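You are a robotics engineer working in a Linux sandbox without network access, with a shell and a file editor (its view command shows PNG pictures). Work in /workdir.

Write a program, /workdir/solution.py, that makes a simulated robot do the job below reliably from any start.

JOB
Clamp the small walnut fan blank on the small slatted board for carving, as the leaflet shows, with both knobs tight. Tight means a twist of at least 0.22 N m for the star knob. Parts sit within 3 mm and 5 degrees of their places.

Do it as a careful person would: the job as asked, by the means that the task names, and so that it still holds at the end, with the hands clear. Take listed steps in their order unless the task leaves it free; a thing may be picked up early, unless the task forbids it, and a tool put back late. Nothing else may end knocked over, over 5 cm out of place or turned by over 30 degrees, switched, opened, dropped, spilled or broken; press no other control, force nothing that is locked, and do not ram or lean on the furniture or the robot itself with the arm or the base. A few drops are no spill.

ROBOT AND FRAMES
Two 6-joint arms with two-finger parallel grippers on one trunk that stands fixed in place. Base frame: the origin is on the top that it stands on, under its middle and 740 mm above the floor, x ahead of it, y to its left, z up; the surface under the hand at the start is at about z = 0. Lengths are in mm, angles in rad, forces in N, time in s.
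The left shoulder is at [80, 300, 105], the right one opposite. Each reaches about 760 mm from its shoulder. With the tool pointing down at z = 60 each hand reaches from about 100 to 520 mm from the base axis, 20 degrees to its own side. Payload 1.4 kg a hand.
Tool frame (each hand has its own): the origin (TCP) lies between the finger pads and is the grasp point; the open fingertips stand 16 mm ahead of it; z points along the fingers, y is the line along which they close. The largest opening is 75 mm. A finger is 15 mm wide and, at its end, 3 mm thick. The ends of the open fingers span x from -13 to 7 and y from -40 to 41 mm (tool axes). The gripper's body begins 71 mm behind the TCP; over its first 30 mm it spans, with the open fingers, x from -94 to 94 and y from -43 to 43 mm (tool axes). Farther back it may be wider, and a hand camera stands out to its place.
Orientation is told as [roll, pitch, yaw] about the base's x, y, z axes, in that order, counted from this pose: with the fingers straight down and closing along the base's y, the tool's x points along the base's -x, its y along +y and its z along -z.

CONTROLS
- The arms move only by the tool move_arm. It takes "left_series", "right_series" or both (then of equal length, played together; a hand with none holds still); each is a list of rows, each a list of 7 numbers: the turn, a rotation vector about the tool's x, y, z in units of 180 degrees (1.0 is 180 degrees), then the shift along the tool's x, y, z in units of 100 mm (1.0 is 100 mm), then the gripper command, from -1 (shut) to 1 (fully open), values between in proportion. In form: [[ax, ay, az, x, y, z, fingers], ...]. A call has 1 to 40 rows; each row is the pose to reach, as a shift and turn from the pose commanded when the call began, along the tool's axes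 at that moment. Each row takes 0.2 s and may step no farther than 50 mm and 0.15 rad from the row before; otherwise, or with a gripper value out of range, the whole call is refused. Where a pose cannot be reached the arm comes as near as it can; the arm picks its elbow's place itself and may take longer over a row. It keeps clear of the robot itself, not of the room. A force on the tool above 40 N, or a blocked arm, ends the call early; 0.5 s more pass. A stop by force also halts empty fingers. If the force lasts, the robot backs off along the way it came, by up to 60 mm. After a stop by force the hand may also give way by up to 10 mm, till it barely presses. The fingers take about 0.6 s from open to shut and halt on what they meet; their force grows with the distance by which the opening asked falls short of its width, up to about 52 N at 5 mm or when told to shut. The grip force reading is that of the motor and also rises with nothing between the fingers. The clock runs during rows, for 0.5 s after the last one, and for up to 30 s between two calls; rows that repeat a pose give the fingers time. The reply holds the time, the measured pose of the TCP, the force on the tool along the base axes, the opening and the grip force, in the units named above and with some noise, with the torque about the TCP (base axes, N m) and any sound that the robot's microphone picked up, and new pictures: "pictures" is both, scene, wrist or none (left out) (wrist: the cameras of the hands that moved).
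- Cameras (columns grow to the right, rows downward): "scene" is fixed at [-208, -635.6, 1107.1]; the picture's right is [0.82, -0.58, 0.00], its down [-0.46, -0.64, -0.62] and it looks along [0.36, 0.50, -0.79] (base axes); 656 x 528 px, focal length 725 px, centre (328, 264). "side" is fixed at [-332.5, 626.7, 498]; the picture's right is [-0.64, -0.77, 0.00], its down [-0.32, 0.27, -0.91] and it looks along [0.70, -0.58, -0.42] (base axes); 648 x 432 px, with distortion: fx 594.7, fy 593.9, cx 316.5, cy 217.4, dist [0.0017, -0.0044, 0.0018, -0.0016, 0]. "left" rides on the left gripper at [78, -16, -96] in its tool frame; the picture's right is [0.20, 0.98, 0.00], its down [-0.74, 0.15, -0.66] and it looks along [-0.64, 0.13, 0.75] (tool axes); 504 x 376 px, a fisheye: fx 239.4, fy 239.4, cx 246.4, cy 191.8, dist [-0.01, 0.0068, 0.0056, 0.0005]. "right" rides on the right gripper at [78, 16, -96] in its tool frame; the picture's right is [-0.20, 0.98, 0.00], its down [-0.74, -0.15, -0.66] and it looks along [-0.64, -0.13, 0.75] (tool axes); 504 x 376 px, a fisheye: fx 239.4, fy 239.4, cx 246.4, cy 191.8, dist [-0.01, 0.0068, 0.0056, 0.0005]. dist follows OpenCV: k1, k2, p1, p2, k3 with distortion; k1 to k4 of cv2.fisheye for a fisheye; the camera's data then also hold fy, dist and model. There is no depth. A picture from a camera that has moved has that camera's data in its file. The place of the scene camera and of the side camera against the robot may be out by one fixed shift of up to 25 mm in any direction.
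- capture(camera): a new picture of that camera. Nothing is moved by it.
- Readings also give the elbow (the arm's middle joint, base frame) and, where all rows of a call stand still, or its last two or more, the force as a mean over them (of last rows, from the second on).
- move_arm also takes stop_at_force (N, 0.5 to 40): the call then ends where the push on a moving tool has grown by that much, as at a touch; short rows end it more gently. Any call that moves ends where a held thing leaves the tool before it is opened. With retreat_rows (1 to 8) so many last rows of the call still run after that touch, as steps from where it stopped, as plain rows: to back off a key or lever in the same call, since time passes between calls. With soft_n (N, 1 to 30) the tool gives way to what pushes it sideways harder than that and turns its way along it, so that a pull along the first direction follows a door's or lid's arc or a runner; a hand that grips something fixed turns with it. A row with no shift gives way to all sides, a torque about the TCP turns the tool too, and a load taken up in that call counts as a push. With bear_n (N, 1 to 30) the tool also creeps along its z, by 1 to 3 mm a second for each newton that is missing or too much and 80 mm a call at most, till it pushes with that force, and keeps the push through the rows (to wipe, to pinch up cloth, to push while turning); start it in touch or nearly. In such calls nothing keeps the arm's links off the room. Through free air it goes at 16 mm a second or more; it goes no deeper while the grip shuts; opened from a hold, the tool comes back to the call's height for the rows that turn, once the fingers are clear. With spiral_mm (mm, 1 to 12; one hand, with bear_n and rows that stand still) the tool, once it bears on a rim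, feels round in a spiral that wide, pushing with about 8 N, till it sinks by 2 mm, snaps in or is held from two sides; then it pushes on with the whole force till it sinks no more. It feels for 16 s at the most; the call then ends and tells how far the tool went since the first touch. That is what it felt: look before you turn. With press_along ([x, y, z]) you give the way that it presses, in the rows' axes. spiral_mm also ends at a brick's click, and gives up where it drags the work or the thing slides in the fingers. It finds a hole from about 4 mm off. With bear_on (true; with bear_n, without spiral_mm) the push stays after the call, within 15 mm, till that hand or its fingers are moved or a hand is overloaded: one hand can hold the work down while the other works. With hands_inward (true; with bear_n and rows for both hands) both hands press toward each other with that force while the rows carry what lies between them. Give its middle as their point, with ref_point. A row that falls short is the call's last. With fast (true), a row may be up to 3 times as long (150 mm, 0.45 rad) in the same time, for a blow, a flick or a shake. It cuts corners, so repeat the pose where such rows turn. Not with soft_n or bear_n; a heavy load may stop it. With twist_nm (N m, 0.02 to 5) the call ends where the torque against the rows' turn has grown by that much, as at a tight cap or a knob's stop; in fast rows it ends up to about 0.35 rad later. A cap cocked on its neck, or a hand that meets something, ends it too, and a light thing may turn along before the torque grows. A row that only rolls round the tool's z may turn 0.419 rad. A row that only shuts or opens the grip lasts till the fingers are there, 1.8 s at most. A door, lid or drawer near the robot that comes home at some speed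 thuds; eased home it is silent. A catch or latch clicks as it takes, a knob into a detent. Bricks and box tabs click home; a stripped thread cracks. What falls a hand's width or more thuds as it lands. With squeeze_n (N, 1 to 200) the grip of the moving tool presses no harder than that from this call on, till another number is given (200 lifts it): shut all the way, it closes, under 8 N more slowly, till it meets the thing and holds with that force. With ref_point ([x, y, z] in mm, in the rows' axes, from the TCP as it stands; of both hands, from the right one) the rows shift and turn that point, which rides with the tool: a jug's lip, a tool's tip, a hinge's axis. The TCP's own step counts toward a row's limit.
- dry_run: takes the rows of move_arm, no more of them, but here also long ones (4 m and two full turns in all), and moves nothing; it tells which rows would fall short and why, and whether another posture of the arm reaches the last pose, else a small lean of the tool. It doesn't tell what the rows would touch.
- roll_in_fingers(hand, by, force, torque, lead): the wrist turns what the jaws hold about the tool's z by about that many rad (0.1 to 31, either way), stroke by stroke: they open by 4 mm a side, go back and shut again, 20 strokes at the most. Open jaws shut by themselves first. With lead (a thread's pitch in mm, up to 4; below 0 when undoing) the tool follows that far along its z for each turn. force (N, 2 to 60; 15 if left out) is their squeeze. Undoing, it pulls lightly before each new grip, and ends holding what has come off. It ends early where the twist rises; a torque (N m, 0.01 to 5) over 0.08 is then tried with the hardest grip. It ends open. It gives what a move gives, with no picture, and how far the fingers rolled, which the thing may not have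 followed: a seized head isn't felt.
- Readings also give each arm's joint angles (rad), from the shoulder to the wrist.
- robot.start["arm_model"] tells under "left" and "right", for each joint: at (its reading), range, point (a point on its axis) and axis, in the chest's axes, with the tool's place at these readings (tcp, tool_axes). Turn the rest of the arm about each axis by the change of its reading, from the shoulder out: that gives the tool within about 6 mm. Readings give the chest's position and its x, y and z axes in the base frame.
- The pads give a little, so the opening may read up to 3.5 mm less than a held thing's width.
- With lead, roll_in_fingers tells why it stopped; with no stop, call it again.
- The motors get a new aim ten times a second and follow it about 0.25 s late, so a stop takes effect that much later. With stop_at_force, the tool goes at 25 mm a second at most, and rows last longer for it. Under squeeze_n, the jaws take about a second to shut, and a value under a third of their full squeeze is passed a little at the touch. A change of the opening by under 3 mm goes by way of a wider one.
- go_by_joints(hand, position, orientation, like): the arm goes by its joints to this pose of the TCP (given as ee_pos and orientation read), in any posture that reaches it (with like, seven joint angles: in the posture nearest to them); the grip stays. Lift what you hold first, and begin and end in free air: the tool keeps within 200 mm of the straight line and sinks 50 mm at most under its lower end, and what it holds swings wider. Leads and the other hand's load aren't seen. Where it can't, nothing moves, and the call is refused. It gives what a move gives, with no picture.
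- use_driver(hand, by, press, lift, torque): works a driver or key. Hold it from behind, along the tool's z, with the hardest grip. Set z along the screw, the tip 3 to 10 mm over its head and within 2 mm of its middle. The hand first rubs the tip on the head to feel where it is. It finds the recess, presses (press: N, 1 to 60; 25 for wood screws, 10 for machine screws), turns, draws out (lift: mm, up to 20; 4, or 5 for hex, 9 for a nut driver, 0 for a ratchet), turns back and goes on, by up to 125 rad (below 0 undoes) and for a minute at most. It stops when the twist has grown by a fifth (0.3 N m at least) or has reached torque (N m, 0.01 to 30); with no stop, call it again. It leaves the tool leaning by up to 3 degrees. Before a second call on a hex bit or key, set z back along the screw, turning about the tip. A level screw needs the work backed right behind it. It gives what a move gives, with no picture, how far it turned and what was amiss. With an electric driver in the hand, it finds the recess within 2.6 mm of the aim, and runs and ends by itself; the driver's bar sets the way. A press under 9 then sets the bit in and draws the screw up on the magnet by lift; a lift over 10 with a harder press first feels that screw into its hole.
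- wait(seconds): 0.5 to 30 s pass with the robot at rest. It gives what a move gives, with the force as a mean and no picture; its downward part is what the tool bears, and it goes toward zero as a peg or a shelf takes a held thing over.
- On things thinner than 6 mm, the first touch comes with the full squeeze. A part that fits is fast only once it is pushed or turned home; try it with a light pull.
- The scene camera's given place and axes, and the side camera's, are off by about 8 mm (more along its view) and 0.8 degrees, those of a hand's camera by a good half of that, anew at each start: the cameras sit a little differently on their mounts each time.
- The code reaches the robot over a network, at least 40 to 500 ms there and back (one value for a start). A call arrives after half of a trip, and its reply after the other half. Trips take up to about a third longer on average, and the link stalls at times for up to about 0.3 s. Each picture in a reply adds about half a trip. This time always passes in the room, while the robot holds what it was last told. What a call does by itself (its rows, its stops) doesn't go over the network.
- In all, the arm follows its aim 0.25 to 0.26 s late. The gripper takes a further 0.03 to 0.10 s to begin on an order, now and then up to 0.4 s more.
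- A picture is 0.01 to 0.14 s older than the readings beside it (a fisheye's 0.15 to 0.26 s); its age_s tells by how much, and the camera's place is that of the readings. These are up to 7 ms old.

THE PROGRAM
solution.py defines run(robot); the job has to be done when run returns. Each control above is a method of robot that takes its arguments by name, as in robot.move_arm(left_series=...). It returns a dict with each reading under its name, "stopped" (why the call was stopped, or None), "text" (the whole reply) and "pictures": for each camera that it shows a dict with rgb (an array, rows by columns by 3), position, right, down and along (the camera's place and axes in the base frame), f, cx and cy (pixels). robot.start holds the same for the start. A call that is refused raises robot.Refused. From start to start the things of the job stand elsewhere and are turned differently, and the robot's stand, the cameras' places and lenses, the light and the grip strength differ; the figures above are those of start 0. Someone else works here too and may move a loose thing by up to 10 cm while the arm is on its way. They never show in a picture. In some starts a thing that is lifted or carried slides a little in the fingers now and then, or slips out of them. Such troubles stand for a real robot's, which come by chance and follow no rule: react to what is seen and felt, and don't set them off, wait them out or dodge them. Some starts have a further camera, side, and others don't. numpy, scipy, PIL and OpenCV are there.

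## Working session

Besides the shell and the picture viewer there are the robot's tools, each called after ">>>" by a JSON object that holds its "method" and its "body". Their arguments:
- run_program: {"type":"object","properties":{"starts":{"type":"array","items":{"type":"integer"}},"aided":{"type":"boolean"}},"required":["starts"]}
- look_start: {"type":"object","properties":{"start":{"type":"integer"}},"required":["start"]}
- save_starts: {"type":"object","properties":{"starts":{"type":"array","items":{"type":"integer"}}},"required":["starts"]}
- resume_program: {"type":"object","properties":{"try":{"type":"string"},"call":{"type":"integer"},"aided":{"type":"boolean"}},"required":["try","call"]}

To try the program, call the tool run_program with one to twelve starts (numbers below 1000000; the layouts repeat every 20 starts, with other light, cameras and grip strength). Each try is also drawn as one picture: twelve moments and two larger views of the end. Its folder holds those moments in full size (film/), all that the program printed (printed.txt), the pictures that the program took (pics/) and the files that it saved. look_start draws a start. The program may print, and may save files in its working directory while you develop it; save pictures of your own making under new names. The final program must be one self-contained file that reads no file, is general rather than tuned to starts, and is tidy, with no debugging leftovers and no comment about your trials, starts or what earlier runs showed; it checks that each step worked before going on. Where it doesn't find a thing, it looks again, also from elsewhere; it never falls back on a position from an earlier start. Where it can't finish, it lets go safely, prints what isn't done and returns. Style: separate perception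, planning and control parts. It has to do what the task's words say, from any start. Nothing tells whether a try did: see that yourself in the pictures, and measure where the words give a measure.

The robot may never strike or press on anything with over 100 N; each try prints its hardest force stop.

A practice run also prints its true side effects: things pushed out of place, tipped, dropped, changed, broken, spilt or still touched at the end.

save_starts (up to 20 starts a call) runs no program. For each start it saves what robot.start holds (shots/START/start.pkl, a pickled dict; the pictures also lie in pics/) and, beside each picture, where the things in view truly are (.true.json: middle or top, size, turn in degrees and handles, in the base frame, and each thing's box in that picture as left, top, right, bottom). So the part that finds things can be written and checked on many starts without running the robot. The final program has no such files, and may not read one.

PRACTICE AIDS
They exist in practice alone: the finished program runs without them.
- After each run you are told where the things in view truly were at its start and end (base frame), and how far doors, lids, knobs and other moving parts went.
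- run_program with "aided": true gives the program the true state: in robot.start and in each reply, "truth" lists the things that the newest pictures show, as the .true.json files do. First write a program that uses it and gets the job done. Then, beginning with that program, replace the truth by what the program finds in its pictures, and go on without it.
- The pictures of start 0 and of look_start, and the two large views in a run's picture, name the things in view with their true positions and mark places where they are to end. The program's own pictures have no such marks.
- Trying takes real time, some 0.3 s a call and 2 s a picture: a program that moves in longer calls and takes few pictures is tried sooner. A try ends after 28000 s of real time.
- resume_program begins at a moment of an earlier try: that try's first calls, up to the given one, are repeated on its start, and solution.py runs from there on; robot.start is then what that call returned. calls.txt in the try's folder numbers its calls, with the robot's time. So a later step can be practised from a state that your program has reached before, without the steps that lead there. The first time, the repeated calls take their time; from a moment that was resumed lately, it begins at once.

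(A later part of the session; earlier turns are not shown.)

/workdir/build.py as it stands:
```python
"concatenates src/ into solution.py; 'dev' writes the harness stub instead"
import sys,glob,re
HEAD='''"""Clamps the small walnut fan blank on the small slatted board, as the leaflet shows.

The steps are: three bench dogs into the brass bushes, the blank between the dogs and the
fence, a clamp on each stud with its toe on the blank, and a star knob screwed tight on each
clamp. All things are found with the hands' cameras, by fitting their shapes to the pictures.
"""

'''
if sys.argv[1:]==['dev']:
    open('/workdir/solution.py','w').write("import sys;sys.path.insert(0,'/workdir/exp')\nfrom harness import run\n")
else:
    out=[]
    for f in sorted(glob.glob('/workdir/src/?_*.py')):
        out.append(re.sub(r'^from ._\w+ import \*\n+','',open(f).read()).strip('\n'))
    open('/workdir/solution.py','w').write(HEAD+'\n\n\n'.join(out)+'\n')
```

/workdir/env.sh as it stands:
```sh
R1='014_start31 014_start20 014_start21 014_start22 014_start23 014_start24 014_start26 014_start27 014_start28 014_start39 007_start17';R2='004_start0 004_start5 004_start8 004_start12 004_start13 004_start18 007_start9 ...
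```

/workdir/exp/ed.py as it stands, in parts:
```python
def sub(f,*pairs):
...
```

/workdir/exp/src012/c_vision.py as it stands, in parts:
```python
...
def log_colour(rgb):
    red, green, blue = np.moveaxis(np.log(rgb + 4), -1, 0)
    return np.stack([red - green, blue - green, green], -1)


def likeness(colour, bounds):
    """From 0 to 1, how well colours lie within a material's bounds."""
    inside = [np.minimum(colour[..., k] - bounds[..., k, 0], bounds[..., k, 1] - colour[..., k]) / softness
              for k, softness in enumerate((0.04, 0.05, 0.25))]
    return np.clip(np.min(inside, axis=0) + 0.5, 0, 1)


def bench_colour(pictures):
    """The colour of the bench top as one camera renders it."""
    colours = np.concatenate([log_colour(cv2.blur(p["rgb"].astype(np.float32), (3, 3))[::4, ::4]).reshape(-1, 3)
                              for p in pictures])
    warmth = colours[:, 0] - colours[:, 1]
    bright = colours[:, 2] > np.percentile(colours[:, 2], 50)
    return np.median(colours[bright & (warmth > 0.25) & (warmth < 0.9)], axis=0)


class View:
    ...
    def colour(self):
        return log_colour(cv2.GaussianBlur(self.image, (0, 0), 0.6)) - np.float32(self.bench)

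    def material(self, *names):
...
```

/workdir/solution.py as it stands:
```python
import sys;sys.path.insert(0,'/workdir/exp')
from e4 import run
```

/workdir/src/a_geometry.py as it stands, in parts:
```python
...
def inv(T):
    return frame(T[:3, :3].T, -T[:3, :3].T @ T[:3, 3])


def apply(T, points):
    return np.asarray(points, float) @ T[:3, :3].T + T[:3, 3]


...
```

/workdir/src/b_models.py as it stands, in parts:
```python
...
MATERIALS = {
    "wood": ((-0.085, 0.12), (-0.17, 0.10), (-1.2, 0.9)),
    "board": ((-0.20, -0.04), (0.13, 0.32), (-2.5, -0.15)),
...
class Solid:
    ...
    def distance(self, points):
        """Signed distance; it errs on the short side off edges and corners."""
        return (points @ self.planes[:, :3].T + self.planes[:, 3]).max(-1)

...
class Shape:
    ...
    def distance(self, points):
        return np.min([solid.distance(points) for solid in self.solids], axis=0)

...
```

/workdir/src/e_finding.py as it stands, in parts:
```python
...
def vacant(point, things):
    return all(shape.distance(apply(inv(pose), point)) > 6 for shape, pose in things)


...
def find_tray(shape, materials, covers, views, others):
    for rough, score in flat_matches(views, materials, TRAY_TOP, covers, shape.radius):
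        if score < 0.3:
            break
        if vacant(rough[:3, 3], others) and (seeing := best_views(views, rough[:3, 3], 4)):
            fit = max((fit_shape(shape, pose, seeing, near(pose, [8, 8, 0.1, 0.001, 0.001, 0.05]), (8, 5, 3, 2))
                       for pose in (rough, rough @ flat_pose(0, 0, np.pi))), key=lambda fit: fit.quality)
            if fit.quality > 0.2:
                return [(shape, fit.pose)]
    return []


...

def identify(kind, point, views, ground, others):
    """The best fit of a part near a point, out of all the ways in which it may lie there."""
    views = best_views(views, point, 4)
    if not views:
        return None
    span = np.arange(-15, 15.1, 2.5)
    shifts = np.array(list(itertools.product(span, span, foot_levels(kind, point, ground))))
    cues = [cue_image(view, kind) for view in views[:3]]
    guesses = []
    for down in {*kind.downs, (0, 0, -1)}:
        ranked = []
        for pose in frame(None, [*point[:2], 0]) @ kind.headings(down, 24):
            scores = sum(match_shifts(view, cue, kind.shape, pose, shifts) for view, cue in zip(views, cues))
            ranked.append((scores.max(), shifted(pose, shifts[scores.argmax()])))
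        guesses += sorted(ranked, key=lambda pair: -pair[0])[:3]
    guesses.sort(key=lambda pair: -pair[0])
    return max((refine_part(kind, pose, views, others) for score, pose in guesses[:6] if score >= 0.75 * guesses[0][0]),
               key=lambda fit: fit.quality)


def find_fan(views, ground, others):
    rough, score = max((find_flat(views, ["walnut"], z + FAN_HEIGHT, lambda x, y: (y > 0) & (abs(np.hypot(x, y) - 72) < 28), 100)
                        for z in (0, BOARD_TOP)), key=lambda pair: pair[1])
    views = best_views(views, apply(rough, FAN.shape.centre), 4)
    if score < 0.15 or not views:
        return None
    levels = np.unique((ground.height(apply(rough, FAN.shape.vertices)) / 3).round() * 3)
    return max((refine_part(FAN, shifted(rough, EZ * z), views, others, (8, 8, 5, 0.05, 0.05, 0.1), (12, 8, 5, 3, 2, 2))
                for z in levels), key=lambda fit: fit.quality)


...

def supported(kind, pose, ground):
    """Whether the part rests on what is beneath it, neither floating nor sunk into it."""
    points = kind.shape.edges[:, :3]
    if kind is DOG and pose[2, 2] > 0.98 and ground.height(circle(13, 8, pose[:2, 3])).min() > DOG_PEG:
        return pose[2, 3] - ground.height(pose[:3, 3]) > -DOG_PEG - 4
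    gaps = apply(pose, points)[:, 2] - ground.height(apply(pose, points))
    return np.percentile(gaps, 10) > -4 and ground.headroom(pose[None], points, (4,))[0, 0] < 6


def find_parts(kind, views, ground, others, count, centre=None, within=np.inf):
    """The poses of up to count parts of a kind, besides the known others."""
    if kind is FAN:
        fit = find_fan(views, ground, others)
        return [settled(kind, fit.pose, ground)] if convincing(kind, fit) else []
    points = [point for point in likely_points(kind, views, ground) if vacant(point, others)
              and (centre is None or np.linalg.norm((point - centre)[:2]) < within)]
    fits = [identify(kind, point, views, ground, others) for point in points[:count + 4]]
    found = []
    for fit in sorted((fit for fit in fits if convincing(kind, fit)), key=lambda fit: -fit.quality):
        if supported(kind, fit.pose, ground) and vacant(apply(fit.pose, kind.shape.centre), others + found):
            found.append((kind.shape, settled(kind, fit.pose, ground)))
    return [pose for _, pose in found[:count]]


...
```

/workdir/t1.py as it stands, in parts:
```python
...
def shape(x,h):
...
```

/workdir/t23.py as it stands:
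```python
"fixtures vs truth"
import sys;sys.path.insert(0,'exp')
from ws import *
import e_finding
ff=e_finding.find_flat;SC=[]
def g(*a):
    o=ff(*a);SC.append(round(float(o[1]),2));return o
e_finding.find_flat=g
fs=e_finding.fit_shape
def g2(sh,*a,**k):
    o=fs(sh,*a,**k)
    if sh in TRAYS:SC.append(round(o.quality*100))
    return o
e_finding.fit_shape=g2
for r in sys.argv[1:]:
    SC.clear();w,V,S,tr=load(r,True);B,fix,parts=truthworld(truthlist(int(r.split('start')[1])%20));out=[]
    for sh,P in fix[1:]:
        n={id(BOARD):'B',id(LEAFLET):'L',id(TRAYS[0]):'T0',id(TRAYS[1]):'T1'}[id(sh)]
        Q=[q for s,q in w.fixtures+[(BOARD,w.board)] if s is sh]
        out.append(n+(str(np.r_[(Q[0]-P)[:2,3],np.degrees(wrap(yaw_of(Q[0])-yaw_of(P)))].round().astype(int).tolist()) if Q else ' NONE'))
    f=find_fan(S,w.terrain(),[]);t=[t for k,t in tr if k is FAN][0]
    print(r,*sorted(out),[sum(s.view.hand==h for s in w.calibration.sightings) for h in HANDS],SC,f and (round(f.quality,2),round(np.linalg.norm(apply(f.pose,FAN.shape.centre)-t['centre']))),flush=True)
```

```bash
cd /workdir && . ./env.sh && PYTHONPATH=exp python3 - <<'E'
from ed import sub
sub('b_models.py','"wood": ((-0.085, 0.12), (-0.17, 0.10), (-1.2, 0.9))','"wood": ((-0.085, 0.16), (-0.20, 0.10), (-1.2, 1.2))')
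sub('c_vision.py',('def likeness','def bench_colour'),'''def likeness(colour, bounds):
    """From 0 to 1, how well colours lie within a material's bounds; glare, their fourth value, bleaches them."""
    glare = colour[..., 3]
    inside = [np.minimum(colour[..., k] - bounds[..., k, 0] + below * glare,
                         bounds[..., k, 1] - colour[..., k] + above * glare) / softness
              for k, (softness, below, above) in enumerate(((0.04, 0.1, 0), (0.05, 0, 0.09), (0.25, 0, 0)))]
    return np.clip(np.min(inside, axis=0) + 0.5, 0, 1)


''',
'''        return log_colour(cv2.GaussianBlur(self.image, (0, 0), 0.6)) - np.float32(self.bench)
''','''        smooth = cv2.GaussianBlur(self.image, (0, 0), 0.6)
        return np.dstack([log_colour(smooth) - np.float32(self.bench), np.clip((smooth[..., 0] - 225) / 25, 0, 1)])
''')
sub('e_finding.py','if fit.quality > 0.2:','if fit.quality > 0.4:',
'''def identify(kind, point, views, ground, others):''','''def best_fit_near(kind, point, views, ground, others):''',
'''def find_fan(''','''def identify(kind, point, views, ground, others):
    """Like best_fit_near, with a second search round the first fit where that lies far from the point."""
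    fit = best_fit_near(kind, point, views, ground, others)
    if fit is None or np.linalg.norm((apply(fit.pose, kind.shape.centre) - point)[:2]) < 11:
        return fit
    second = best_fit_near(kind, apply(fit.pose, kind.shape.centre), views, ground, others)
    return second if second and second.quality > fit.quality else fit


def find_fan(''',
'''def supported(''','''def overlaps(kind, pose, things):
    skin = apply(pose, kind.shape.edges[:, :3] - 2 * kind.shape.edges[:, 12:15])
    return any((shape.distance(apply(inv(other), skin)) < 0).mean() > 0.1 for shape, other in things)


def supported(''',
'vacant(apply(fit.pose, kind.shape.centre), others + found)','not overlaps(kind, fit.pose, others + found)')
E
both t23.py | grep -c NONE; grep -E '1[0-9][0-9]\]' v/a.txt v/b.txt; time both t19.py
```

```text
0
014_start31 bl[1] cl[2, 2] kn[1, 1] ranks[0, 1, 2] true[67, 61, 63, 63, 68] false[46, 47, 47] 15s
014_start20 bl[2] cl[2, 1] kn[2, 1] ranks[0, 2, 1] true[68, 64, 72] false[44, 46, 49] 19s
014_start21 bl[2] cl[2, 1] kn[1, 2] ranks[0, 2, 1] true[68, 69, 56, 69] false[45, 46, 49] 20s
014_start22 bl[3] cl[1, 1] kn[1, 99] ranks[1, 0, 2] true[70, 61, 69] false[43, 44, 45] 23s
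014_start23 bl[1] cl[1, 3] kn[3, 2] ranks[1, 3, 0] true[74, 72, 69] false[48, 49, 51] 26s
014_start24 bl[2] cl[2, 2] kn[2, 5] ranks[1, 3, 0] true[70, 62, 51] false[48, 50, 55] 25s
014_start26 bl[2] cl[2, 1] kn[1, 1] ranks[1, 0, 2] true[80, 72, 73, 81] false[46, 51, 53] 19s
014_start27 bl[2] cl[1, 1] kn[1, 1] ranks[1, 0, 4] true[71, 62, 69, 69, 62] false[48, 48, 50] 25s
014_start28 bl[1] cl[1, 1] kn[1, 1] ranks[0, 1, 2] true[77, 57, 69] false[47, 48, 48] 20s
014_start39 bl[2] cl[3, 3] kn[3, 5] ranks[1, 0, 3] true[66, 66, 53, 66] false[46, 48, 48] 25s
007_start17 bl[2] cl[1, 1] kn[1, 1] ranks[0, 2, 1] true[62, 74, 68, 64] false[45, 47, 47] 23s
004_start0 bl[2] cl[2, 1] kn[1, 2] ranks[0, 2, 1] true[71, 64, 74] false[40, 43, 44] 20s
004_start5 bl[1] cl[3, 2] kn[1, 3] ranks[1, 0, 4] true[63, 57, 37] false[43, 44, 45] 27s
004_start8 bl[1] cl[1, 1] kn[1, 2] ranks[0, 1, 2] true[82, 62, 67] false[44, 44, 50] 22s
004_start12 bl[6] cl[3, 4] kn[4, 6] ranks[2, 1, 0] true[70, 74] false[46, 47, 48] 27s
004_start13 bl[2] cl[2, 2] kn[2, 1] ranks[1, 0, 3] true[81, 65, 45] false[46, 46, 49] 25s
004_start18 bl[2] cl[1, 2] kn[1, 3] ranks[0, 3, 1] true[76, 63, 71, 71, 71] false[46, 48, 48] 21s
007_start9 bl[1] cl[1, 1] kn[0, 1] ranks[0, 1, 2] true[73, 69, 62] false[44, 46, 48] 25s
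012_start0 bl[2] cl[2, 1] kn[2, 1] ranks[0, 2, 1] true[69, 70, 77] false[46, 47, 53] 18s
012_start5 bl[1] cl[1, 2] kn[2, 2] ranks[2, 0, 1] true[70, 71] false[45, 46, 47] 21s
012_start9 bl[1] cl[2, 2] kn[1, 2] ranks[0, 1, 2] true[78, 73, 77, 78] false[42, 45, 48] 26s
012_start18 bl[2] cl[1, 2] kn[1, 4] ranks[0, 1, 2] true[76, 71, 60, 70, 63, 77, 77, 70] false[44, 46, 47] 21s
real	4m36.001s
user	8m50.178s
sys	0m1.419s
```

```bash
cd /workdir && python3 build.py dev
```

```text
(no output)
```

>>> {"method": "run_program", "body": {"starts": [40,41,42,43,44,46,47,48], "aided": true}}

```text
start 40: the program crashed; ended at 0 s after 0 calls; force stops 0; side effects: none; picture: runs/015_start40/film.png
truly, at the start (base frame, mm): small slatted board middle [350.0, 30.0, 34.0], turned -90.0 degrees; small walnut fan blank middle [398.0, 320.0, 20.0], turned -90.0 degrees; pine bench dog middle [247.0, 252.0, 19.0], turned 138.0 degrees; pine bench dog middle [194.0, 375.0, 19.0], turned -38.0 degrees; pine bench dog middle [216.0, 134.0, 19.0], turned -46.0 degrees; hold-down clamp middle [400.0, -305.0, 20.0], turned 156.0 degrees; hold-down clamp middle [202.0, -174.0, 8.0], turned 168.0 degrees; star knob middle [233.0, -318.0, 13.0], turned 64.0 degrees; star knob middle [382.0, -228.0, 22.0], turned -114.0 degrees; blank board middle [360.0, 320.0, 14.0], turned -90.0 degrees; clamp board middle [353.0, -259.0, 16.0], turned -92.0 degrees; green t-shirt middle [408.0, -460.0, 44.0], its own corners (two of the hem, then the upper outer ends) [[400.0, -366.0, 3.0], [427.0, -470.0, 2.0], [279.0, -379.0, 12.0], [467.0, -391.0, 1.0]], the middle of its top edge [376.0, -570.0, 4.0], 12% lying open; blue duster middle [284.0, 524.0, 15.0], its own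 corners [[260.0, 517.0, 6.0], [215.0, 492.0, 1.0], [394.0, 495.0, 1.0], [390.0, 620.0, 1.0]], 35% lying open; yellow duster middle [601.0, 471.0, 17.0], its own corners [[516.0, 501.0, 1.0], [499.0, 463.0, 1.0], [676.0, 467.0, 1.0], [649.0, 538.0, 3.0]], 29% lying open; clamping leaflet middle [600.0, 76.0, 133.0], turned -89.0 degrees
truly, at the end (base frame, mm): small slatted board middle [350.0, 30.0, 34.0], turned -90.0 degrees; small walnut fan blank middle [398.0, 320.0, 20.0], turned -90.0 degrees; pine bench dog middle [247.0, 252.0, 19.0], turned 138.0 degrees; pine bench dog middle [194.0, 375.0, 19.0], turned -38.0 degrees; pine bench dog middle [216.0, 134.0, 19.0], turned -46.0 degrees; hold-down clamp middle [400.0, -305.0, 20.0], turned 156.0 degrees; hold-down clamp middle [202.0, -174.0, 8.0], turned 168.0 degrees; star knob middle [233.0, -318.0, 13.0], turned 64.0 degrees; star knob middle [382.0, -228.0, 22.0], turned -114.0 degrees; blank board middle [360.0, 320.0, 14.0], turned -90.0 degrees; clamp board middle [353.0, -259.0, 16.0], turned -92.0 degrees; green t-shirt middle [408.0, -460.0, 44.0], its own corners (two of the hem, then the upper outer ends) [[400.0, -366.0, 3.0], [427.0, -470.0, 2.0], [279.0, -379.0, 12.0], [467.0, -391.0, 1.0]], the middle of its top edge [376.0, -570.0, 4.0], 12% lying open; blue duster middle [284.0, 524.0, 15.0], its own corners [[260.0, 517.0, 6.0], [215.0, 492.0, 1.0], [394.0, 495.0, 1.0], [390.0, 620.0, 1.0]], 35% lying open; yellow duster middle [601.0, 471.0, 17.0], its own corners [[516.0, 501.0, 1.0], [499.0, 463.0, 1.0], [676.0, 467.0, 1.0], [649.0, 538.0, 3.0]], 29% lying open; clamping leaflet middle [600.0, 76.0, 133.0], turned -89.0 degrees
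Traceback (most recent call last):
  File "solution.py", line 2, in <module>
    from harness import run
  File "/workdir/exp/harness.py", line 55, in <module>
    after(Handling,'press_home',lambda o,h,p:say('  home',o))
    ~~~~~^^^^^^^^^^^^^^^^^^^^^^^^^^^^^^^^^^^^^^^^^^^^^^^^^^^^
  File "/workdir/exp/harness.py", line 27, in after
    f=getattr(obj,name)
AttributeError: type object 'Handling' has no attribute 'press_home'

start 41: the program crashed; ended at 0 s after 0 calls; force stops 0; side effects: shop tee is still touched; picture: runs/015_start41/film.png
truly, at the start (base frame, mm): small slatted board middle [350.0, 180.0, 34.0], turned -90.0 degrees; small walnut fan blank middle [495.0, 493.0, 18.0], turned -166.0 degrees; pine bench dog middle [251.0, 577.0, 19.0], turned 89.0 degrees; pine bench dog middle [196.0, 499.0, 19.0], turned -65.0 degrees; pine bench dog middle [469.0, 195.0, 19.0], turned -39.0 degrees; hold-down clamp middle [215.0, 83.0, 8.0], turned 49.0 degrees; hold-down clamp middle [210.0, -115.0, 8.0], turned -59.0 degrees; star knob middle [466.0, -66.0, 13.0], turned -97.0 degrees; star knob middle [428.0, -135.0, 14.0], turned -130.0 degrees; green t-shirt middle [408.0, -309.0, 43.0], its own corners (two of the hem, then the upper outer ends) [[400.0, -216.0, 3.0], [427.0, -320.0, 2.0], [278.0, -230.0, 12.0], [467.0, -241.0, 1.0]], the middle of its top edge [376.0, -420.0, 4.0], 12% lying open; blank board middle [361.0, 477.0, 14.0], turned -89.0 degrees; clamp board middle [336.0, -105.0, 16.0], turned -84.0 degrees; clamping leaflet middle [605.0, 180.0, 133.0], turned -90.0 degrees; yellow duster middle [606.0, 621.0, 18.0], its own corners [[516.0, 651.0, 1.0], [503.0, 599.0, 1.0], [708.0, 597.0, 1.0], [640.0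, 694.0, 4.0]], 32% lying open; blue duster middle [284.0, 674.0, 15.0], its own corners [[260.0, 667.0, 6.0], [215.0, 642.0, 1.0], [394.0, 645.0, 1.0], [390.0, 770.0, 1.0]], 35% lying open
truly, at the end (base frame, mm): small slatted board middle [350.0, 180.0, 34.0], turned -90.0 degrees; small walnut fan blank middle [495.0, 493.0, 18.0], turned -166.0 degrees; pine bench dog middle [251.0, 577.0, 19.0], turned 89.0 degrees; pine bench dog middle [196.0, 499.0, 19.0], turned -65.0 degrees; pine bench dog middle [469.0, 195.0, 19.0], turned -39.0 degrees; hold-down clamp middle [215.0, 83.0, 8.0], turned 49.0 degrees; hold-down clamp middle [210.0, -115.0, 8.0], turned -59.0 degrees; star knob middle [466.0, -66.0, 13.0], turned -97.0 degrees; star knob middle [428.0, -135.0, 14.0], turned -130.0 degrees; green t-shirt middle [408.0, -309.0, 43.0], its own corners (two of the hem, then the upper outer ends) [[400.0, -216.0, 3.0], [427.0, -320.0, 2.0], [278.0, -230.0, 12.0], [467.0, -241.0, 1.0]], the middle of its top edge [376.0, -420.0, 4.0], 12% lying open; blank board middle [361.0, 477.0, 14.0], turned -89.0 degrees; clamp board middle [336.0, -105.0, 16.0], turned -84.0 degrees; clamping leaflet middle [605.0, 180.0, 133.0], turned -90.0 degrees; yellow duster middle [606.0, 621.0, 18.0], its own corners [[516.0, 651.0, 1.0], [503.0, 599.0, 1.0], [708.0, 597.0, 1.0], [640.0, 694.0, 4.0]], 32% lying open; blue duster middle [284.0, 674.0, 15.0], its own corners [[260.0, 667.0, 6.0], [215.0, 642.0, 1.0], [394.0, 645.0, 1.0], [390.0, 770.0, 1.0]], 35% lying open
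Traceback (most recent call last):
  File "solution.py", line 2, in <module>
    from harness import run
  File "/workdir/exp/harness.py", line 55, in <module>
    after(Handling,'press_home',lambda o,h,p:say('  home',o))
    ~~~~~^^^^^^^^^^^^^^^^^^^^^^^^^^^^^^^^^^^^^^^^^^^^^^^^^^^^
  File "/workdir/exp/harness.py", line 27, in after
    f=getattr(obj,name)
AttributeError: type object 'Handling' has no attribute 'press_home'

start 42: the program crashed; ended at 0 s after 0 calls; force stops 0; side effects: none; picture: runs/015_start42/film.png
truly, at the start (base frame, mm): small slatted board middle [360.0, 128.0, 34.0], turned -86.0 degrees; small walnut fan blank middle [428.0, 477.0, 20.0], turned 168.0 degrees; pine bench dog middle [207.0, 373.0, 19.0], turned 63.0 degrees; pine bench dog middle [273.0, 538.0, 28.0], turned 34.0 degrees; pine bench dog middle [202.0, 482.0, 19.0], turned -118.0 degrees; hold-down clamp middle [214.0, -217.0, 8.0], turned -96.0 degrees; hold-down clamp middle [284.0, -186.0, 26.0], turned 90.0 degrees; star knob middle [350.0, -191.0, 22.0], turned 0.0 degrees; star knob middle [215.0, -54.0, 13.0], turned 33.0 degrees; blue duster middle [284.0, 624.0, 15.0], its own corners [[260.0, 617.0, 6.0], [215.0, 592.0, 1.0], [394.0, 595.0, 1.0], [390.0, 720.0, 1.0]], 35% lying open; clamp board middle [340.0, -155.0, 16.0], turned -90.0 degrees; green t-shirt middle [408.0, -360.0, 44.0], its own corners (two of the hem, then the upper outer ends) [[400.0, -266.0, 3.0], [427.0, -370.0, 2.0], [279.0, -279.0, 12.0], [467.0, -291.0, 1.0]], the middle of its top edge [376.0, -470.0, 4.0], 12% lying open; blank board middle [363.0, 427.0, 14.0], turned -94.0 degrees; clamping leaflet middle [592.0, 75.0, 133.0], turned -95.0 degrees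; yellow duster middle [601.0, 571.0, 17.0], its own corners [[516.0, 601.0, 1.0], [499.0, 563.0, 1.0], [676.0, 567.0, 1.0], [649.0, 638.0, 3.0]], 29% lying open
truly, at the end (base frame, mm): small slatted board middle [360.0, 128.0, 34.0], turned -86.0 degrees; small walnut fan blank middle [428.0, 477.0, 20.0], turned 168.0 degrees; pine bench dog middle [207.0, 373.0, 19.0], turned 63.0 degrees; pine bench dog middle [273.0, 538.0, 28.0], turned 34.0 degrees; pine bench dog middle [202.0, 482.0, 19.0], turned -118.0 degrees; hold-down clamp middle [214.0, -217.0, 8.0], turned -96.0 degrees; hold-down clamp middle [284.0, -186.0, 26.0], turned 90.0 degrees; star knob middle [350.0, -191.0, 22.0], turned 0.0 degrees; star knob middle [215.0, -54.0, 13.0], turned 33.0 degrees; blue duster middle [284.0, 624.0, 15.0], its own corners [[260.0, 617.0, 6.0], [215.0, 592.0, 1.0], [394.0, 595.0, 1.0], [390.0, 720.0, 1.0]], 35% lying open; clamp board middle [340.0, -155.0, 16.0], turned -90.0 degrees; green t-shirt middle [408.0, -360.0, 44.0], its own corners (two of the hem, then the upper outer ends) [[400.0, -266.0, 3.0], [427.0, -370.0, 2.0], [279.0, -279.0, 12.0], [467.0, -291.0, 1.0]], the middle of its top edge [376.0, -470.0, 4.0], 12% lying open; blank board middle [363.0, 427.0, 14.0], turned -94.0 degrees; clamping leaflet middle [592.0, 75.0, 133.0], turned -95.0 degrees; yellow duster middle [601.0, 571.0, 17.0], its own corners [[516.0, 601.0, 1.0], [499.0, 563.0, 1.0], [676.0, 567.0, 1.0], [649.0, 638.0, 3.0]], 29% lying open
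Traceback (most recent call last):
  File "solution.py", line 2, in <module>
    from harness import run
  File "/workdir/exp/harness.py", line 55, in <module>
    after(Handling,'press_home',lambda o,h,p:say('  home',o))
    ~~~~~^^^^^^^^^^^^^^^^^^^^^^^^^^^^^^^^^^^^^^^^^^^^^^^^^^^^
  File "/workdir/exp/harness.py", line 27, in after
    f=getattr(obj,name)
AttributeError: type object 'Handling' has no attribute 'press_home'

start 43: the program crashed; ended at 0 s after 0 calls; force stops 0; side effects: none; picture: runs/015_start43/film.png
truly, at the start (base frame, mm): small slatted board middle [350.0, -70.0, 34.0], turned -90.0 degrees; small walnut fan blank middle [419.0, 225.0, 20.0], turned 171.0 degrees; pine bench dog middle [246.0, 208.0, 19.0], turned -160.0 degrees; pine bench dog middle [207.0, 17.0, 19.0], turned -65.0 degrees; pine bench dog middle [252.0, 282.0, 19.0], turned -122.0 degrees; hold-down clamp middle [457.0, -358.0, 11.0], turned -72.0 degrees; hold-down clamp middle [209.0, -450.0, 8.0], turned -158.0 degrees; star knob middle [193.0, -340.0, 13.0], turned 42.0 degrees; star knob middle [320.0, -320.0, 22.0], turned -72.0 degrees; clamp board middle [340.0, -355.0, 16.0], turned -90.0 degrees; blank board middle [360.0, 220.0, 14.0], turned -90.0 degrees; blue duster middle [284.0, 424.0, 15.0], its own corners [[260.0, 417.0, 6.0], [215.0, 392.0, 1.0], [394.0, 395.0, 1.0], [390.0, 520.0, 1.0]], 35% lying open; yellow duster middle [601.0, 371.0, 17.0], its own corners [[516.0, 401.0, 1.0], [499.0, 363.0, 1.0], [676.0, 367.0, 1.0], [649.0, 438.0, 3.0]], 29% lying open; clamping leaflet middle [578.0, -89.0, 133.0], turned -90.0 degrees; green t-shirt middle [408.0, -560.0, 44.0], its own corners (two of the hem, then the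 upper outer ends) [[400.0, -466.0, 3.0], [427.0, -570.0, 2.0], [279.0, -479.0, 12.0], [467.0, -491.0, 1.0]], the middle of its top edge [376.0, -670.0, 4.0], 12% lying open
truly, at the end (base frame, mm): small slatted board middle [350.0, -70.0, 34.0], turned -90.0 degrees; small walnut fan blank middle [419.0, 225.0, 20.0], turned 171.0 degrees; pine bench dog middle [246.0, 208.0, 19.0], turned -160.0 degrees; pine bench dog middle [207.0, 17.0, 19.0], turned -65.0 degrees; pine bench dog middle [252.0, 282.0, 19.0], turned -122.0 degrees; hold-down clamp middle [457.0, -358.0, 11.0], turned -72.0 degrees; hold-down clamp middle [209.0, -450.0, 8.0], turned -158.0 degrees; star knob middle [193.0, -340.0, 13.0], turned 42.0 degrees; star knob middle [320.0, -320.0, 22.0], turned -72.0 degrees; clamp board middle [340.0, -355.0, 16.0], turned -90.0 degrees; blank board middle [360.0, 220.0, 14.0], turned -90.0 degrees; blue duster middle [284.0, 424.0, 15.0], its own corners [[260.0, 417.0, 6.0], [215.0, 392.0, 1.0], [394.0, 395.0, 1.0], [390.0, 520.0, 1.0]], 35% lying open; yellow duster middle [601.0, 371.0, 17.0], its own corners [[516.0, 401.0, 1.0], [499.0, 363.0, 1.0], [676.0, 367.0, 1.0], [649.0, 438.0, 3.0]], 29% lying open; clamping leaflet middle [578.0, -89.0, 133.0], turned -90.0 degrees; green t-shirt middle [408.0, -560.0, 44.0], its own corners (two of the hem, then the upper outer ends) [[400.0, -466.0, 3.0], [427.0, -570.0, 2.0], [279.0, -479.0, 12.0], [467.0, -491.0, 1.0]], the middle of its top edge [376.0, -670.0, 4.0], 12% lying open
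Traceback (most recent call last):
  File "solution.py", line 2, in <module>
    from harness import run
  File "/workdir/exp/harness.py", line 55, in <module>
    after(Handling,'press_home',lambda o,h,p:say('  home',o))
    ~~~~~^^^^^^^^^^^^^^^^^^^^^^^^^^^^^^^^^^^^^^^^^^^^^^^^^^^^
  File "/workdir/exp/harness.py", line 27, in after
    f=getattr(obj,name)
AttributeError: type object 'Handling' has no attribute 'press_home'

start 44: the program crashed; ended at 0 s after 0 calls; force stops 0; side effects: none; picture: runs/015_start44/film.png
truly, at the start (base frame, mm): small slatted board middle [350.0, -70.0, 34.0], turned -90.0 degrees; small walnut fan blank middle [397.0, 235.0, 20.0], turned -90.0 degrees; pine bench dog middle [290.0, 174.0, 29.0], turned 106.0 degrees; pine bench dog middle [223.0, 3.0, 19.0], turned 140.0 degrees; pine bench dog middle [243.0, 240.0, 19.0], turned 131.0 degrees; hold-down clamp middle [425.0, -418.0, 13.0], turned -2.0 degrees; hold-down clamp middle [199.0, -382.0, 8.0], turned 177.0 degrees; star knob middle [475.0, -323.0, 13.0], turned 49.0 degrees; star knob middle [214.0, -459.0, 13.0], turned 153.0 degrees; blank board middle [359.0, 235.0, 14.0], turned -90.0 degrees; clamp board middle [340.0, -355.0, 16.0], turned -90.0 degrees; blue duster middle [284.0, 424.0, 15.0], its own corners [[260.0, 417.0, 6.0], [215.0, 392.0, 1.0], [394.0, 395.0, 1.0], [390.0, 520.0, 1.0]], 35% lying open; yellow duster middle [601.0, 371.0, 17.0], its own corners [[516.0, 401.0, 1.0], [499.0, 363.0, 1.0], [676.0, 367.0, 1.0], [649.0, 438.0, 3.0]], 29% lying open; green t-shirt middle [408.0, -560.0, 44.0], its own corners (two of the hem, then the upper outer ends) [[400.0, -466.0, 3.0], [427.0, -570.0, 2.0], [279.0, -479.0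, 12.0], [467.0, -491.0, 1.0]], the middle of its top edge [376.0, -670.0, 4.0], 12% lying open; clamping leaflet middle [582.0, -70.0, 133.0], turned -90.0 degrees; folded green t-shirt middle [474.0, -484.0, -271.0], turned -89.0 degrees
truly, at the end (base frame, mm): small slatted board middle [350.0, -70.0, 34.0], turned -90.0 degrees; small walnut fan blank middle [397.0, 235.0, 20.0], turned -90.0 degrees; pine bench dog middle [290.0, 174.0, 29.0], turned 106.0 degrees; pine bench dog middle [223.0, 3.0, 19.0], turned 140.0 degrees; pine bench dog middle [243.0, 240.0, 19.0], turned 131.0 degrees; hold-down clamp middle [425.0, -418.0, 13.0], turned -2.0 degrees; hold-down clamp middle [199.0, -382.0, 8.0], turned 177.0 degrees; star knob middle [475.0, -323.0, 13.0], turned 49.0 degrees; star knob middle [214.0, -459.0, 13.0], turned 153.0 degrees; blank board middle [359.0, 235.0, 14.0], turned -90.0 degrees; clamp board middle [340.0, -355.0, 16.0], turned -90.0 degrees; blue duster middle [284.0, 424.0, 15.0], its own corners [[260.0, 417.0, 6.0], [215.0, 392.0, 1.0], [394.0, 395.0, 1.0], [390.0, 520.0, 1.0]], 35% lying open; yellow duster middle [601.0, 371.0, 17.0], its own corners [[516.0, 401.0, 1.0], [499.0, 363.0, 1.0], [676.0, 367.0, 1.0], [649.0, 438.0, 3.0]], 29% lying open; green t-shirt middle [408.0, -560.0, 44.0], its own corners (two of the hem, then the upper outer ends) [[400.0, -466.0, 3.0], [427.0, -570.0, 2.0], [279.0, -479.0, 12.0], [467.0, -491.0, 1.0]], the middle of its top edge [376.0, -670.0, 4.0], 12% lying open; clamping leaflet middle [582.0, -70.0, 133.0], turned -90.0 degrees; folded green t-shirt middle [474.0, -484.0, -271.0], turned -89.0 degrees
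Traceback (most recent call last):
  File "solution.py", line 2, in <module>
    from harness import run
  File "/workdir/exp/harness.py", line 55, in <module>
    after(Handling,'press_home',lambda o,h,p:say('  home',o))
    ~~~~~^^^^^^^^^^^^^^^^^^^^^^^^^^^^^^^^^^^^^^^^^^^^^^^^^^^^
  File "/workdir/exp/harness.py", line 27, in after
    f=getattr(obj,name)
AttributeError: type object 'Handling' has no attribute 'press_home'

start 46: the program crashed; ended at 0 s after 0 calls; force stops 0; side effects: none; picture: runs/015_start46/film.png
truly, at the start (base frame, mm): small slatted board middle [300.0, -8.0, 34.0], turned 3.0 degrees; small walnut fan blank middle [400.0, 313.0, 20.0], turned -92.0 degrees; pine bench dog middle [217.0, 399.0, 19.0], turned -160.0 degrees; pine bench dog middle [223.0, 340.0, 19.0], turned 112.0 degrees; pine bench dog middle [198.0, 195.0, 19.0], turned -145.0 degrees; hold-down clamp middle [475.0, -216.0, 8.0], turned 24.0 degrees; hold-down clamp middle [383.0, -197.0, 17.0], turned 166.0 degrees; star knob middle [227.0, -164.0, 13.0], turned 172.0 degrees; star knob middle [231.0, -248.0, 13.0], turned -25.0 degrees; blank board middle [362.0, 314.0, 14.0], turned -92.0 degrees; clamp board middle [360.0, -242.0, 16.0], turned -81.0 degrees; green t-shirt middle [408.0, -460.0, 44.0], its own corners (two of the hem, then the upper outer ends) [[400.0, -366.0, 3.0], [427.0, -470.0, 2.0], [279.0, -379.0, 12.0], [467.0, -391.0, 1.0]], the middle of its top edge [376.0, -570.0, 4.0], 12% lying open; blue duster middle [284.0, 524.0, 15.0], its own corners [[260.0, 517.0, 6.0], [215.0, 492.0, 1.0], [394.0, 495.0, 1.0], [390.0, 620.0, 1.0]], 35% lying open; yellow duster middle [601.0, 471.0, 17.0], its own corners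 [[516.0, 501.0, 1.0], [499.0, 463.0, 1.0], [676.0, 467.0, 1.0], [649.0, 538.0, 3.0]], 29% lying open; clamping leaflet middle [589.0, 73.0, 133.0], turned -87.0 degrees; folded green t-shirt middle [474.0, -384.0, -271.0], turned -89.0 degrees
truly, at the end (base frame, mm): small slatted board middle [300.0, -8.0, 34.0], turned 3.0 degrees; small walnut fan blank middle [400.0, 313.0, 20.0], turned -92.0 degrees; pine bench dog middle [217.0, 399.0, 19.0], turned -160.0 degrees; pine bench dog middle [223.0, 340.0, 19.0], turned 112.0 degrees; pine bench dog middle [198.0, 195.0, 19.0], turned -145.0 degrees; hold-down clamp middle [475.0, -216.0, 8.0], turned 24.0 degrees; hold-down clamp middle [383.0, -197.0, 17.0], turned 166.0 degrees; star knob middle [227.0, -164.0, 13.0], turned 172.0 degrees; star knob middle [231.0, -248.0, 13.0], turned -25.0 degrees; blank board middle [362.0, 314.0, 14.0], turned -92.0 degrees; clamp board middle [360.0, -242.0, 16.0], turned -81.0 degrees; green t-shirt middle [408.0, -460.0, 44.0], its own corners (two of the hem, then the upper outer ends) [[400.0, -366.0, 3.0], [427.0, -470.0, 2.0], [279.0, -379.0, 12.0], [467.0, -391.0, 1.0]], the middle of its top edge [376.0, -570.0, 4.0], 12% lying open; blue duster middle [284.0, 524.0, 15.0], its own corners [[260.0, 517.0, 6.0], [215.0, 492.0, 1.0], [394.0, 495.0, 1.0], [390.0, 620.0, 1.0]], 35% lying open; yellow duster middle [601.0, 471.0, 17.0], its own corners [[516.0, 501.0, 1.0], [499.0, 463.0, 1.0], [676.0, 467.0, 1.0], [649.0, 538.0, 3.0]], 29% lying open; clamping leaflet middle [589.0, 73.0, 133.0], turned -87.0 degrees; folded green t-shirt middle [474.0, -384.0, -271.0], turned -89.0 degrees
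Traceback (most recent call last):
  File "solution.py", line 2, in <module>
    from harness import run
  File "/workdir/exp/harness.py", line 55, in <module>
    after(Handling,'press_home',lambda o,h,p:say('  home',o))
    ~~~~~^^^^^^^^^^^^^^^^^^^^^^^^^^^^^^^^^^^^^^^^^^^^^^^^^^^^
  File "/workdir/exp/harness.py", line 27, in after
    f=getattr(obj,name)
AttributeError: type object 'Handling' has no attribute 'press_home'

start 47: the program crashed; ended at 0 s after 0 calls; force stops 0; side effects: none; picture: runs/015_start47/film.png
truly, at the start (base frame, mm): small slatted board middle [312.0, -162.0, 34.0], turned 178.0 degrees; small walnut fan blank middle [393.0, 107.0, 20.0], turned -92.0 degrees; pine bench dog middle [205.0, 130.0, 19.0], turned -95.0 degrees; pine bench dog middle [212.0, 55.0, 19.0], turned -57.0 degrees; pine bench dog middle [480.0, 156.0, 19.0], turned -22.0 degrees; hold-down clamp middle [219.0, -350.0, 8.0], turned -97.0 degrees; hold-down clamp middle [213.0, -433.0, 8.0], turned 24.0 degrees; star knob middle [417.0, -346.0, 13.0], turned 36.0 degrees; star knob middle [451.0, -478.0, 13.0], turned -83.0 degrees; blue duster middle [284.0, 324.0, 15.0], its own corners [[260.0, 317.0, 6.0], [215.0, 292.0, 1.0], [394.0, 295.0, 1.0], [390.0, 420.0, 1.0]], 35% lying open; clamp board middle [340.0, -455.0, 16.0], turned -90.0 degrees; blank board middle [355.0, 108.0, 14.0], turned -92.0 degrees; clamping leaflet middle [596.0, -176.0, 133.0], turned -89.0 degrees; yellow duster middle [601.0, 271.0, 17.0], its own corners [[516.0, 301.0, 1.0], [499.0, 263.0, 1.0], [676.0, 267.0, 1.0], [649.0, 338.0, 3.0]], 29% lying open; green t-shirt middle [408.0, -660.0, 44.0], its own corners (two of the hem, then the upper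 outer ends) [[400.0, -566.0, 3.0], [427.0, -670.0, 2.0], [279.0, -579.0, 12.0], [467.0, -591.0, 1.0]], the middle of its top edge [376.0, -770.0, 4.0], 12% lying open
truly, at the end (base frame, mm): small slatted board middle [312.0, -162.0, 34.0], turned 178.0 degrees; small walnut fan blank middle [393.0, 107.0, 20.0], turned -92.0 degrees; pine bench dog middle [205.0, 130.0, 19.0], turned -95.0 degrees; pine bench dog middle [212.0, 55.0, 19.0], turned -57.0 degrees; pine bench dog middle [480.0, 156.0, 19.0], turned -22.0 degrees; hold-down clamp middle [219.0, -350.0, 8.0], turned -97.0 degrees; hold-down clamp middle [213.0, -433.0, 8.0], turned 24.0 degrees; star knob middle [417.0, -346.0, 13.0], turned 36.0 degrees; star knob middle [451.0, -478.0, 13.0], turned -83.0 degrees; blue duster middle [284.0, 324.0, 15.0], its own corners [[260.0, 317.0, 6.0], [215.0, 292.0, 1.0], [394.0, 295.0, 1.0], [390.0, 420.0, 1.0]], 35% lying open; clamp board middle [340.0, -455.0, 16.0], turned -90.0 degrees; blank board middle [355.0, 108.0, 14.0], turned -92.0 degrees; clamping leaflet middle [596.0, -176.0, 133.0], turned -89.0 degrees; yellow duster middle [601.0, 271.0, 17.0], its own corners [[516.0, 301.0, 1.0], [499.0, 263.0, 1.0], [676.0, 267.0, 1.0], [649.0, 338.0, 3.0]], 29% lying open; green t-shirt middle [408.0, -660.0, 44.0], its own corners (two of the hem, then the upper outer ends) [[400.0, -566.0, 3.0], [427.0, -670.0, 2.0], [279.0, -579.0, 12.0], [467.0, -591.0, 1.0]], the middle of its top edge [376.0, -770.0, 4.0], 12% lying open
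Traceback (most recent call last):
  File "solution.py", line 2, in <module>
    from harness import run
  File "/workdir/exp/harness.py", line 55, in <module>
    after(Handling,'press_home',lambda o,h,p:say('  home',o))
    ~~~~~^^^^^^^^^^^^^^^^^^^^^^^^^^^^^^^^^^^^^^^^^^^^^^^^^^^^
  File "/workdir/exp/harness.py", line 27, in after
    f=getattr(obj,name)
AttributeError: type object 'Handling' has no attribute 'press_home'

start 48: the program crashed; ended at 0 s after 0 calls; force stops 0; side effects: none; picture: runs/015_start48/film.png
truly, at the start (base frame, mm): small slatted board middle [348.0, 27.0, 34.0], turned -88.0 degrees; small walnut fan blank middle [456.0, 337.0, 19.0], turned 168.0 degrees; pine bench dog middle [353.0, 346.0, 28.0], turned -3.0 degrees; pine bench dog middle [196.0, 254.0, 19.0], turned 120.0 degrees; pine bench dog middle [218.0, 119.0, 19.0], turned 129.0 degrees; hold-down clamp middle [222.0, -263.0, 8.0], turned 71.0 degrees; hold-down clamp middle [170.0, -156.0, 8.0], turned 104.0 degrees; star knob middle [454.0, -306.0, 13.0], turned 35.0 degrees; star knob middle [340.0, -182.0, 22.0], turned -47.0 degrees; blank board middle [346.0, 316.0, 14.0], turned -89.0 degrees; clamp board middle [340.0, -255.0, 16.0], turned -90.0 degrees; green t-shirt middle [408.0, -460.0, 44.0], its own corners (two of the hem, then the upper outer ends) [[400.0, -366.0, 3.0], [427.0, -470.0, 2.0], [279.0, -379.0, 12.0], [467.0, -391.0, 1.0]], the middle of its top edge [376.0, -570.0, 4.0], 12% lying open; blue duster middle [284.0, 524.0, 15.0], its own corners [[260.0, 517.0, 6.0], [215.0, 492.0, 1.0], [394.0, 495.0, 1.0], [390.0, 620.0, 1.0]], 35% lying open; yellow duster middle [601.0, 471.0, 17.0], its own corners [[516.0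, 501.0, 1.0], [499.0, 463.0, 1.0], [676.0, 467.0, 1.0], [649.0, 538.0, 3.0]], 29% lying open; clamping leaflet middle [579.0, 13.0, 133.0], turned -88.0 degrees; folded green t-shirt middle [474.0, -384.0, -271.0], turned -89.0 degrees
truly, at the end (base frame, mm): small slatted board middle [348.0, 27.0, 34.0], turned -88.0 degrees; small walnut fan blank middle [456.0, 337.0, 19.0], turned 168.0 degrees; pine bench dog middle [353.0, 346.0, 28.0], turned -3.0 degrees; pine bench dog middle [196.0, 254.0, 19.0], turned 120.0 degrees; pine bench dog middle [218.0, 119.0, 19.0], turned 129.0 degrees; hold-down clamp middle [222.0, -263.0, 8.0], turned 71.0 degrees; hold-down clamp middle [170.0, -156.0, 8.0], turned 104.0 degrees; star knob middle [454.0, -306.0, 13.0], turned 35.0 degrees; star knob middle [340.0, -182.0, 22.0], turned -47.0 degrees; blank board middle [346.0, 316.0, 14.0], turned -89.0 degrees; clamp board middle [340.0, -255.0, 16.0], turned -90.0 degrees; green t-shirt middle [408.0, -460.0, 44.0], its own corners (two of the hem, then the upper outer ends) [[400.0, -366.0, 3.0], [427.0, -470.0, 2.0], [279.0, -379.0, 12.0], [467.0, -391.0, 1.0]], the middle of its top edge [376.0, -570.0, 4.0], 12% lying open; blue duster middle [284.0, 524.0, 15.0], its own corners [[260.0, 517.0, 6.0], [215.0, 492.0, 1.0], [394.0, 495.0, 1.0], [390.0, 620.0, 1.0]], 35% lying open; yellow duster middle [601.0, 471.0, 17.0], its own corners [[516.0, 501.0, 1.0], [499.0, 463.0, 1.0], [676.0, 467.0, 1.0], [649.0, 538.0, 3.0]], 29% lying open; clamping leaflet middle [579.0, 13.0, 133.0], turned -88.0 degrees; folded green t-shirt middle [474.0, -384.0, -271.0], turned -89.0 degrees
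Traceback (most recent call last):
  File "solution.py", line 2, in <module>
    from harness import run
  File "/workdir/exp/harness.py", line 55, in <module>
    after(Handling,'press_home',lambda o,h,p:say('  home',o))
    ~~~~~^^^^^^^^^^^^^^^^^^^^^^^^^^^^^^^^^^^^^^^^^^^^^^^^^^^^
  File "/workdir/exp/harness.py", line 27, in after
    f=getattr(obj,name)
AttributeError: type object 'Handling' has no attribute 'press_home'
```

```bash
cd /workdir && . ./env.sh && sed -i "s/^after(Handling,'press_home'.*/for n in ('slip_on','slip_in_fan'):after(Handling,n,lambda o,h,p:say('  home',o))/" exp/harness.py && cat >> build.py <<'E'
import runpy,dis,builtins,types
runpy.run_path('/workdir/solution.py')['run']
# undefined global names
src='\n'.join(re.sub(r'^from ._\w+ import \*\n+','',open(f).read()) for f in sorted(glob.glob('/workdir/src/?_*.py')))
code=compile(src,'all','exec');m=types.ModuleType('all_');sys.modules['all_']=m;exec(code,vars(m))
def walk(c):
    for i in dis.get_instructions(c):
        if i.opname=='LOAD_GLOBAL' and i.argval not in vars(m) and not hasattr(builtins,i.argval):print('UNDEFINED',i.argval,c.co_name)
    for k in c.co_consts:
        if isinstance(k,types.CodeType):walk(k)
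walk(code);print('built ok')
E
python3 build.py dev
```

```text
built ok
```

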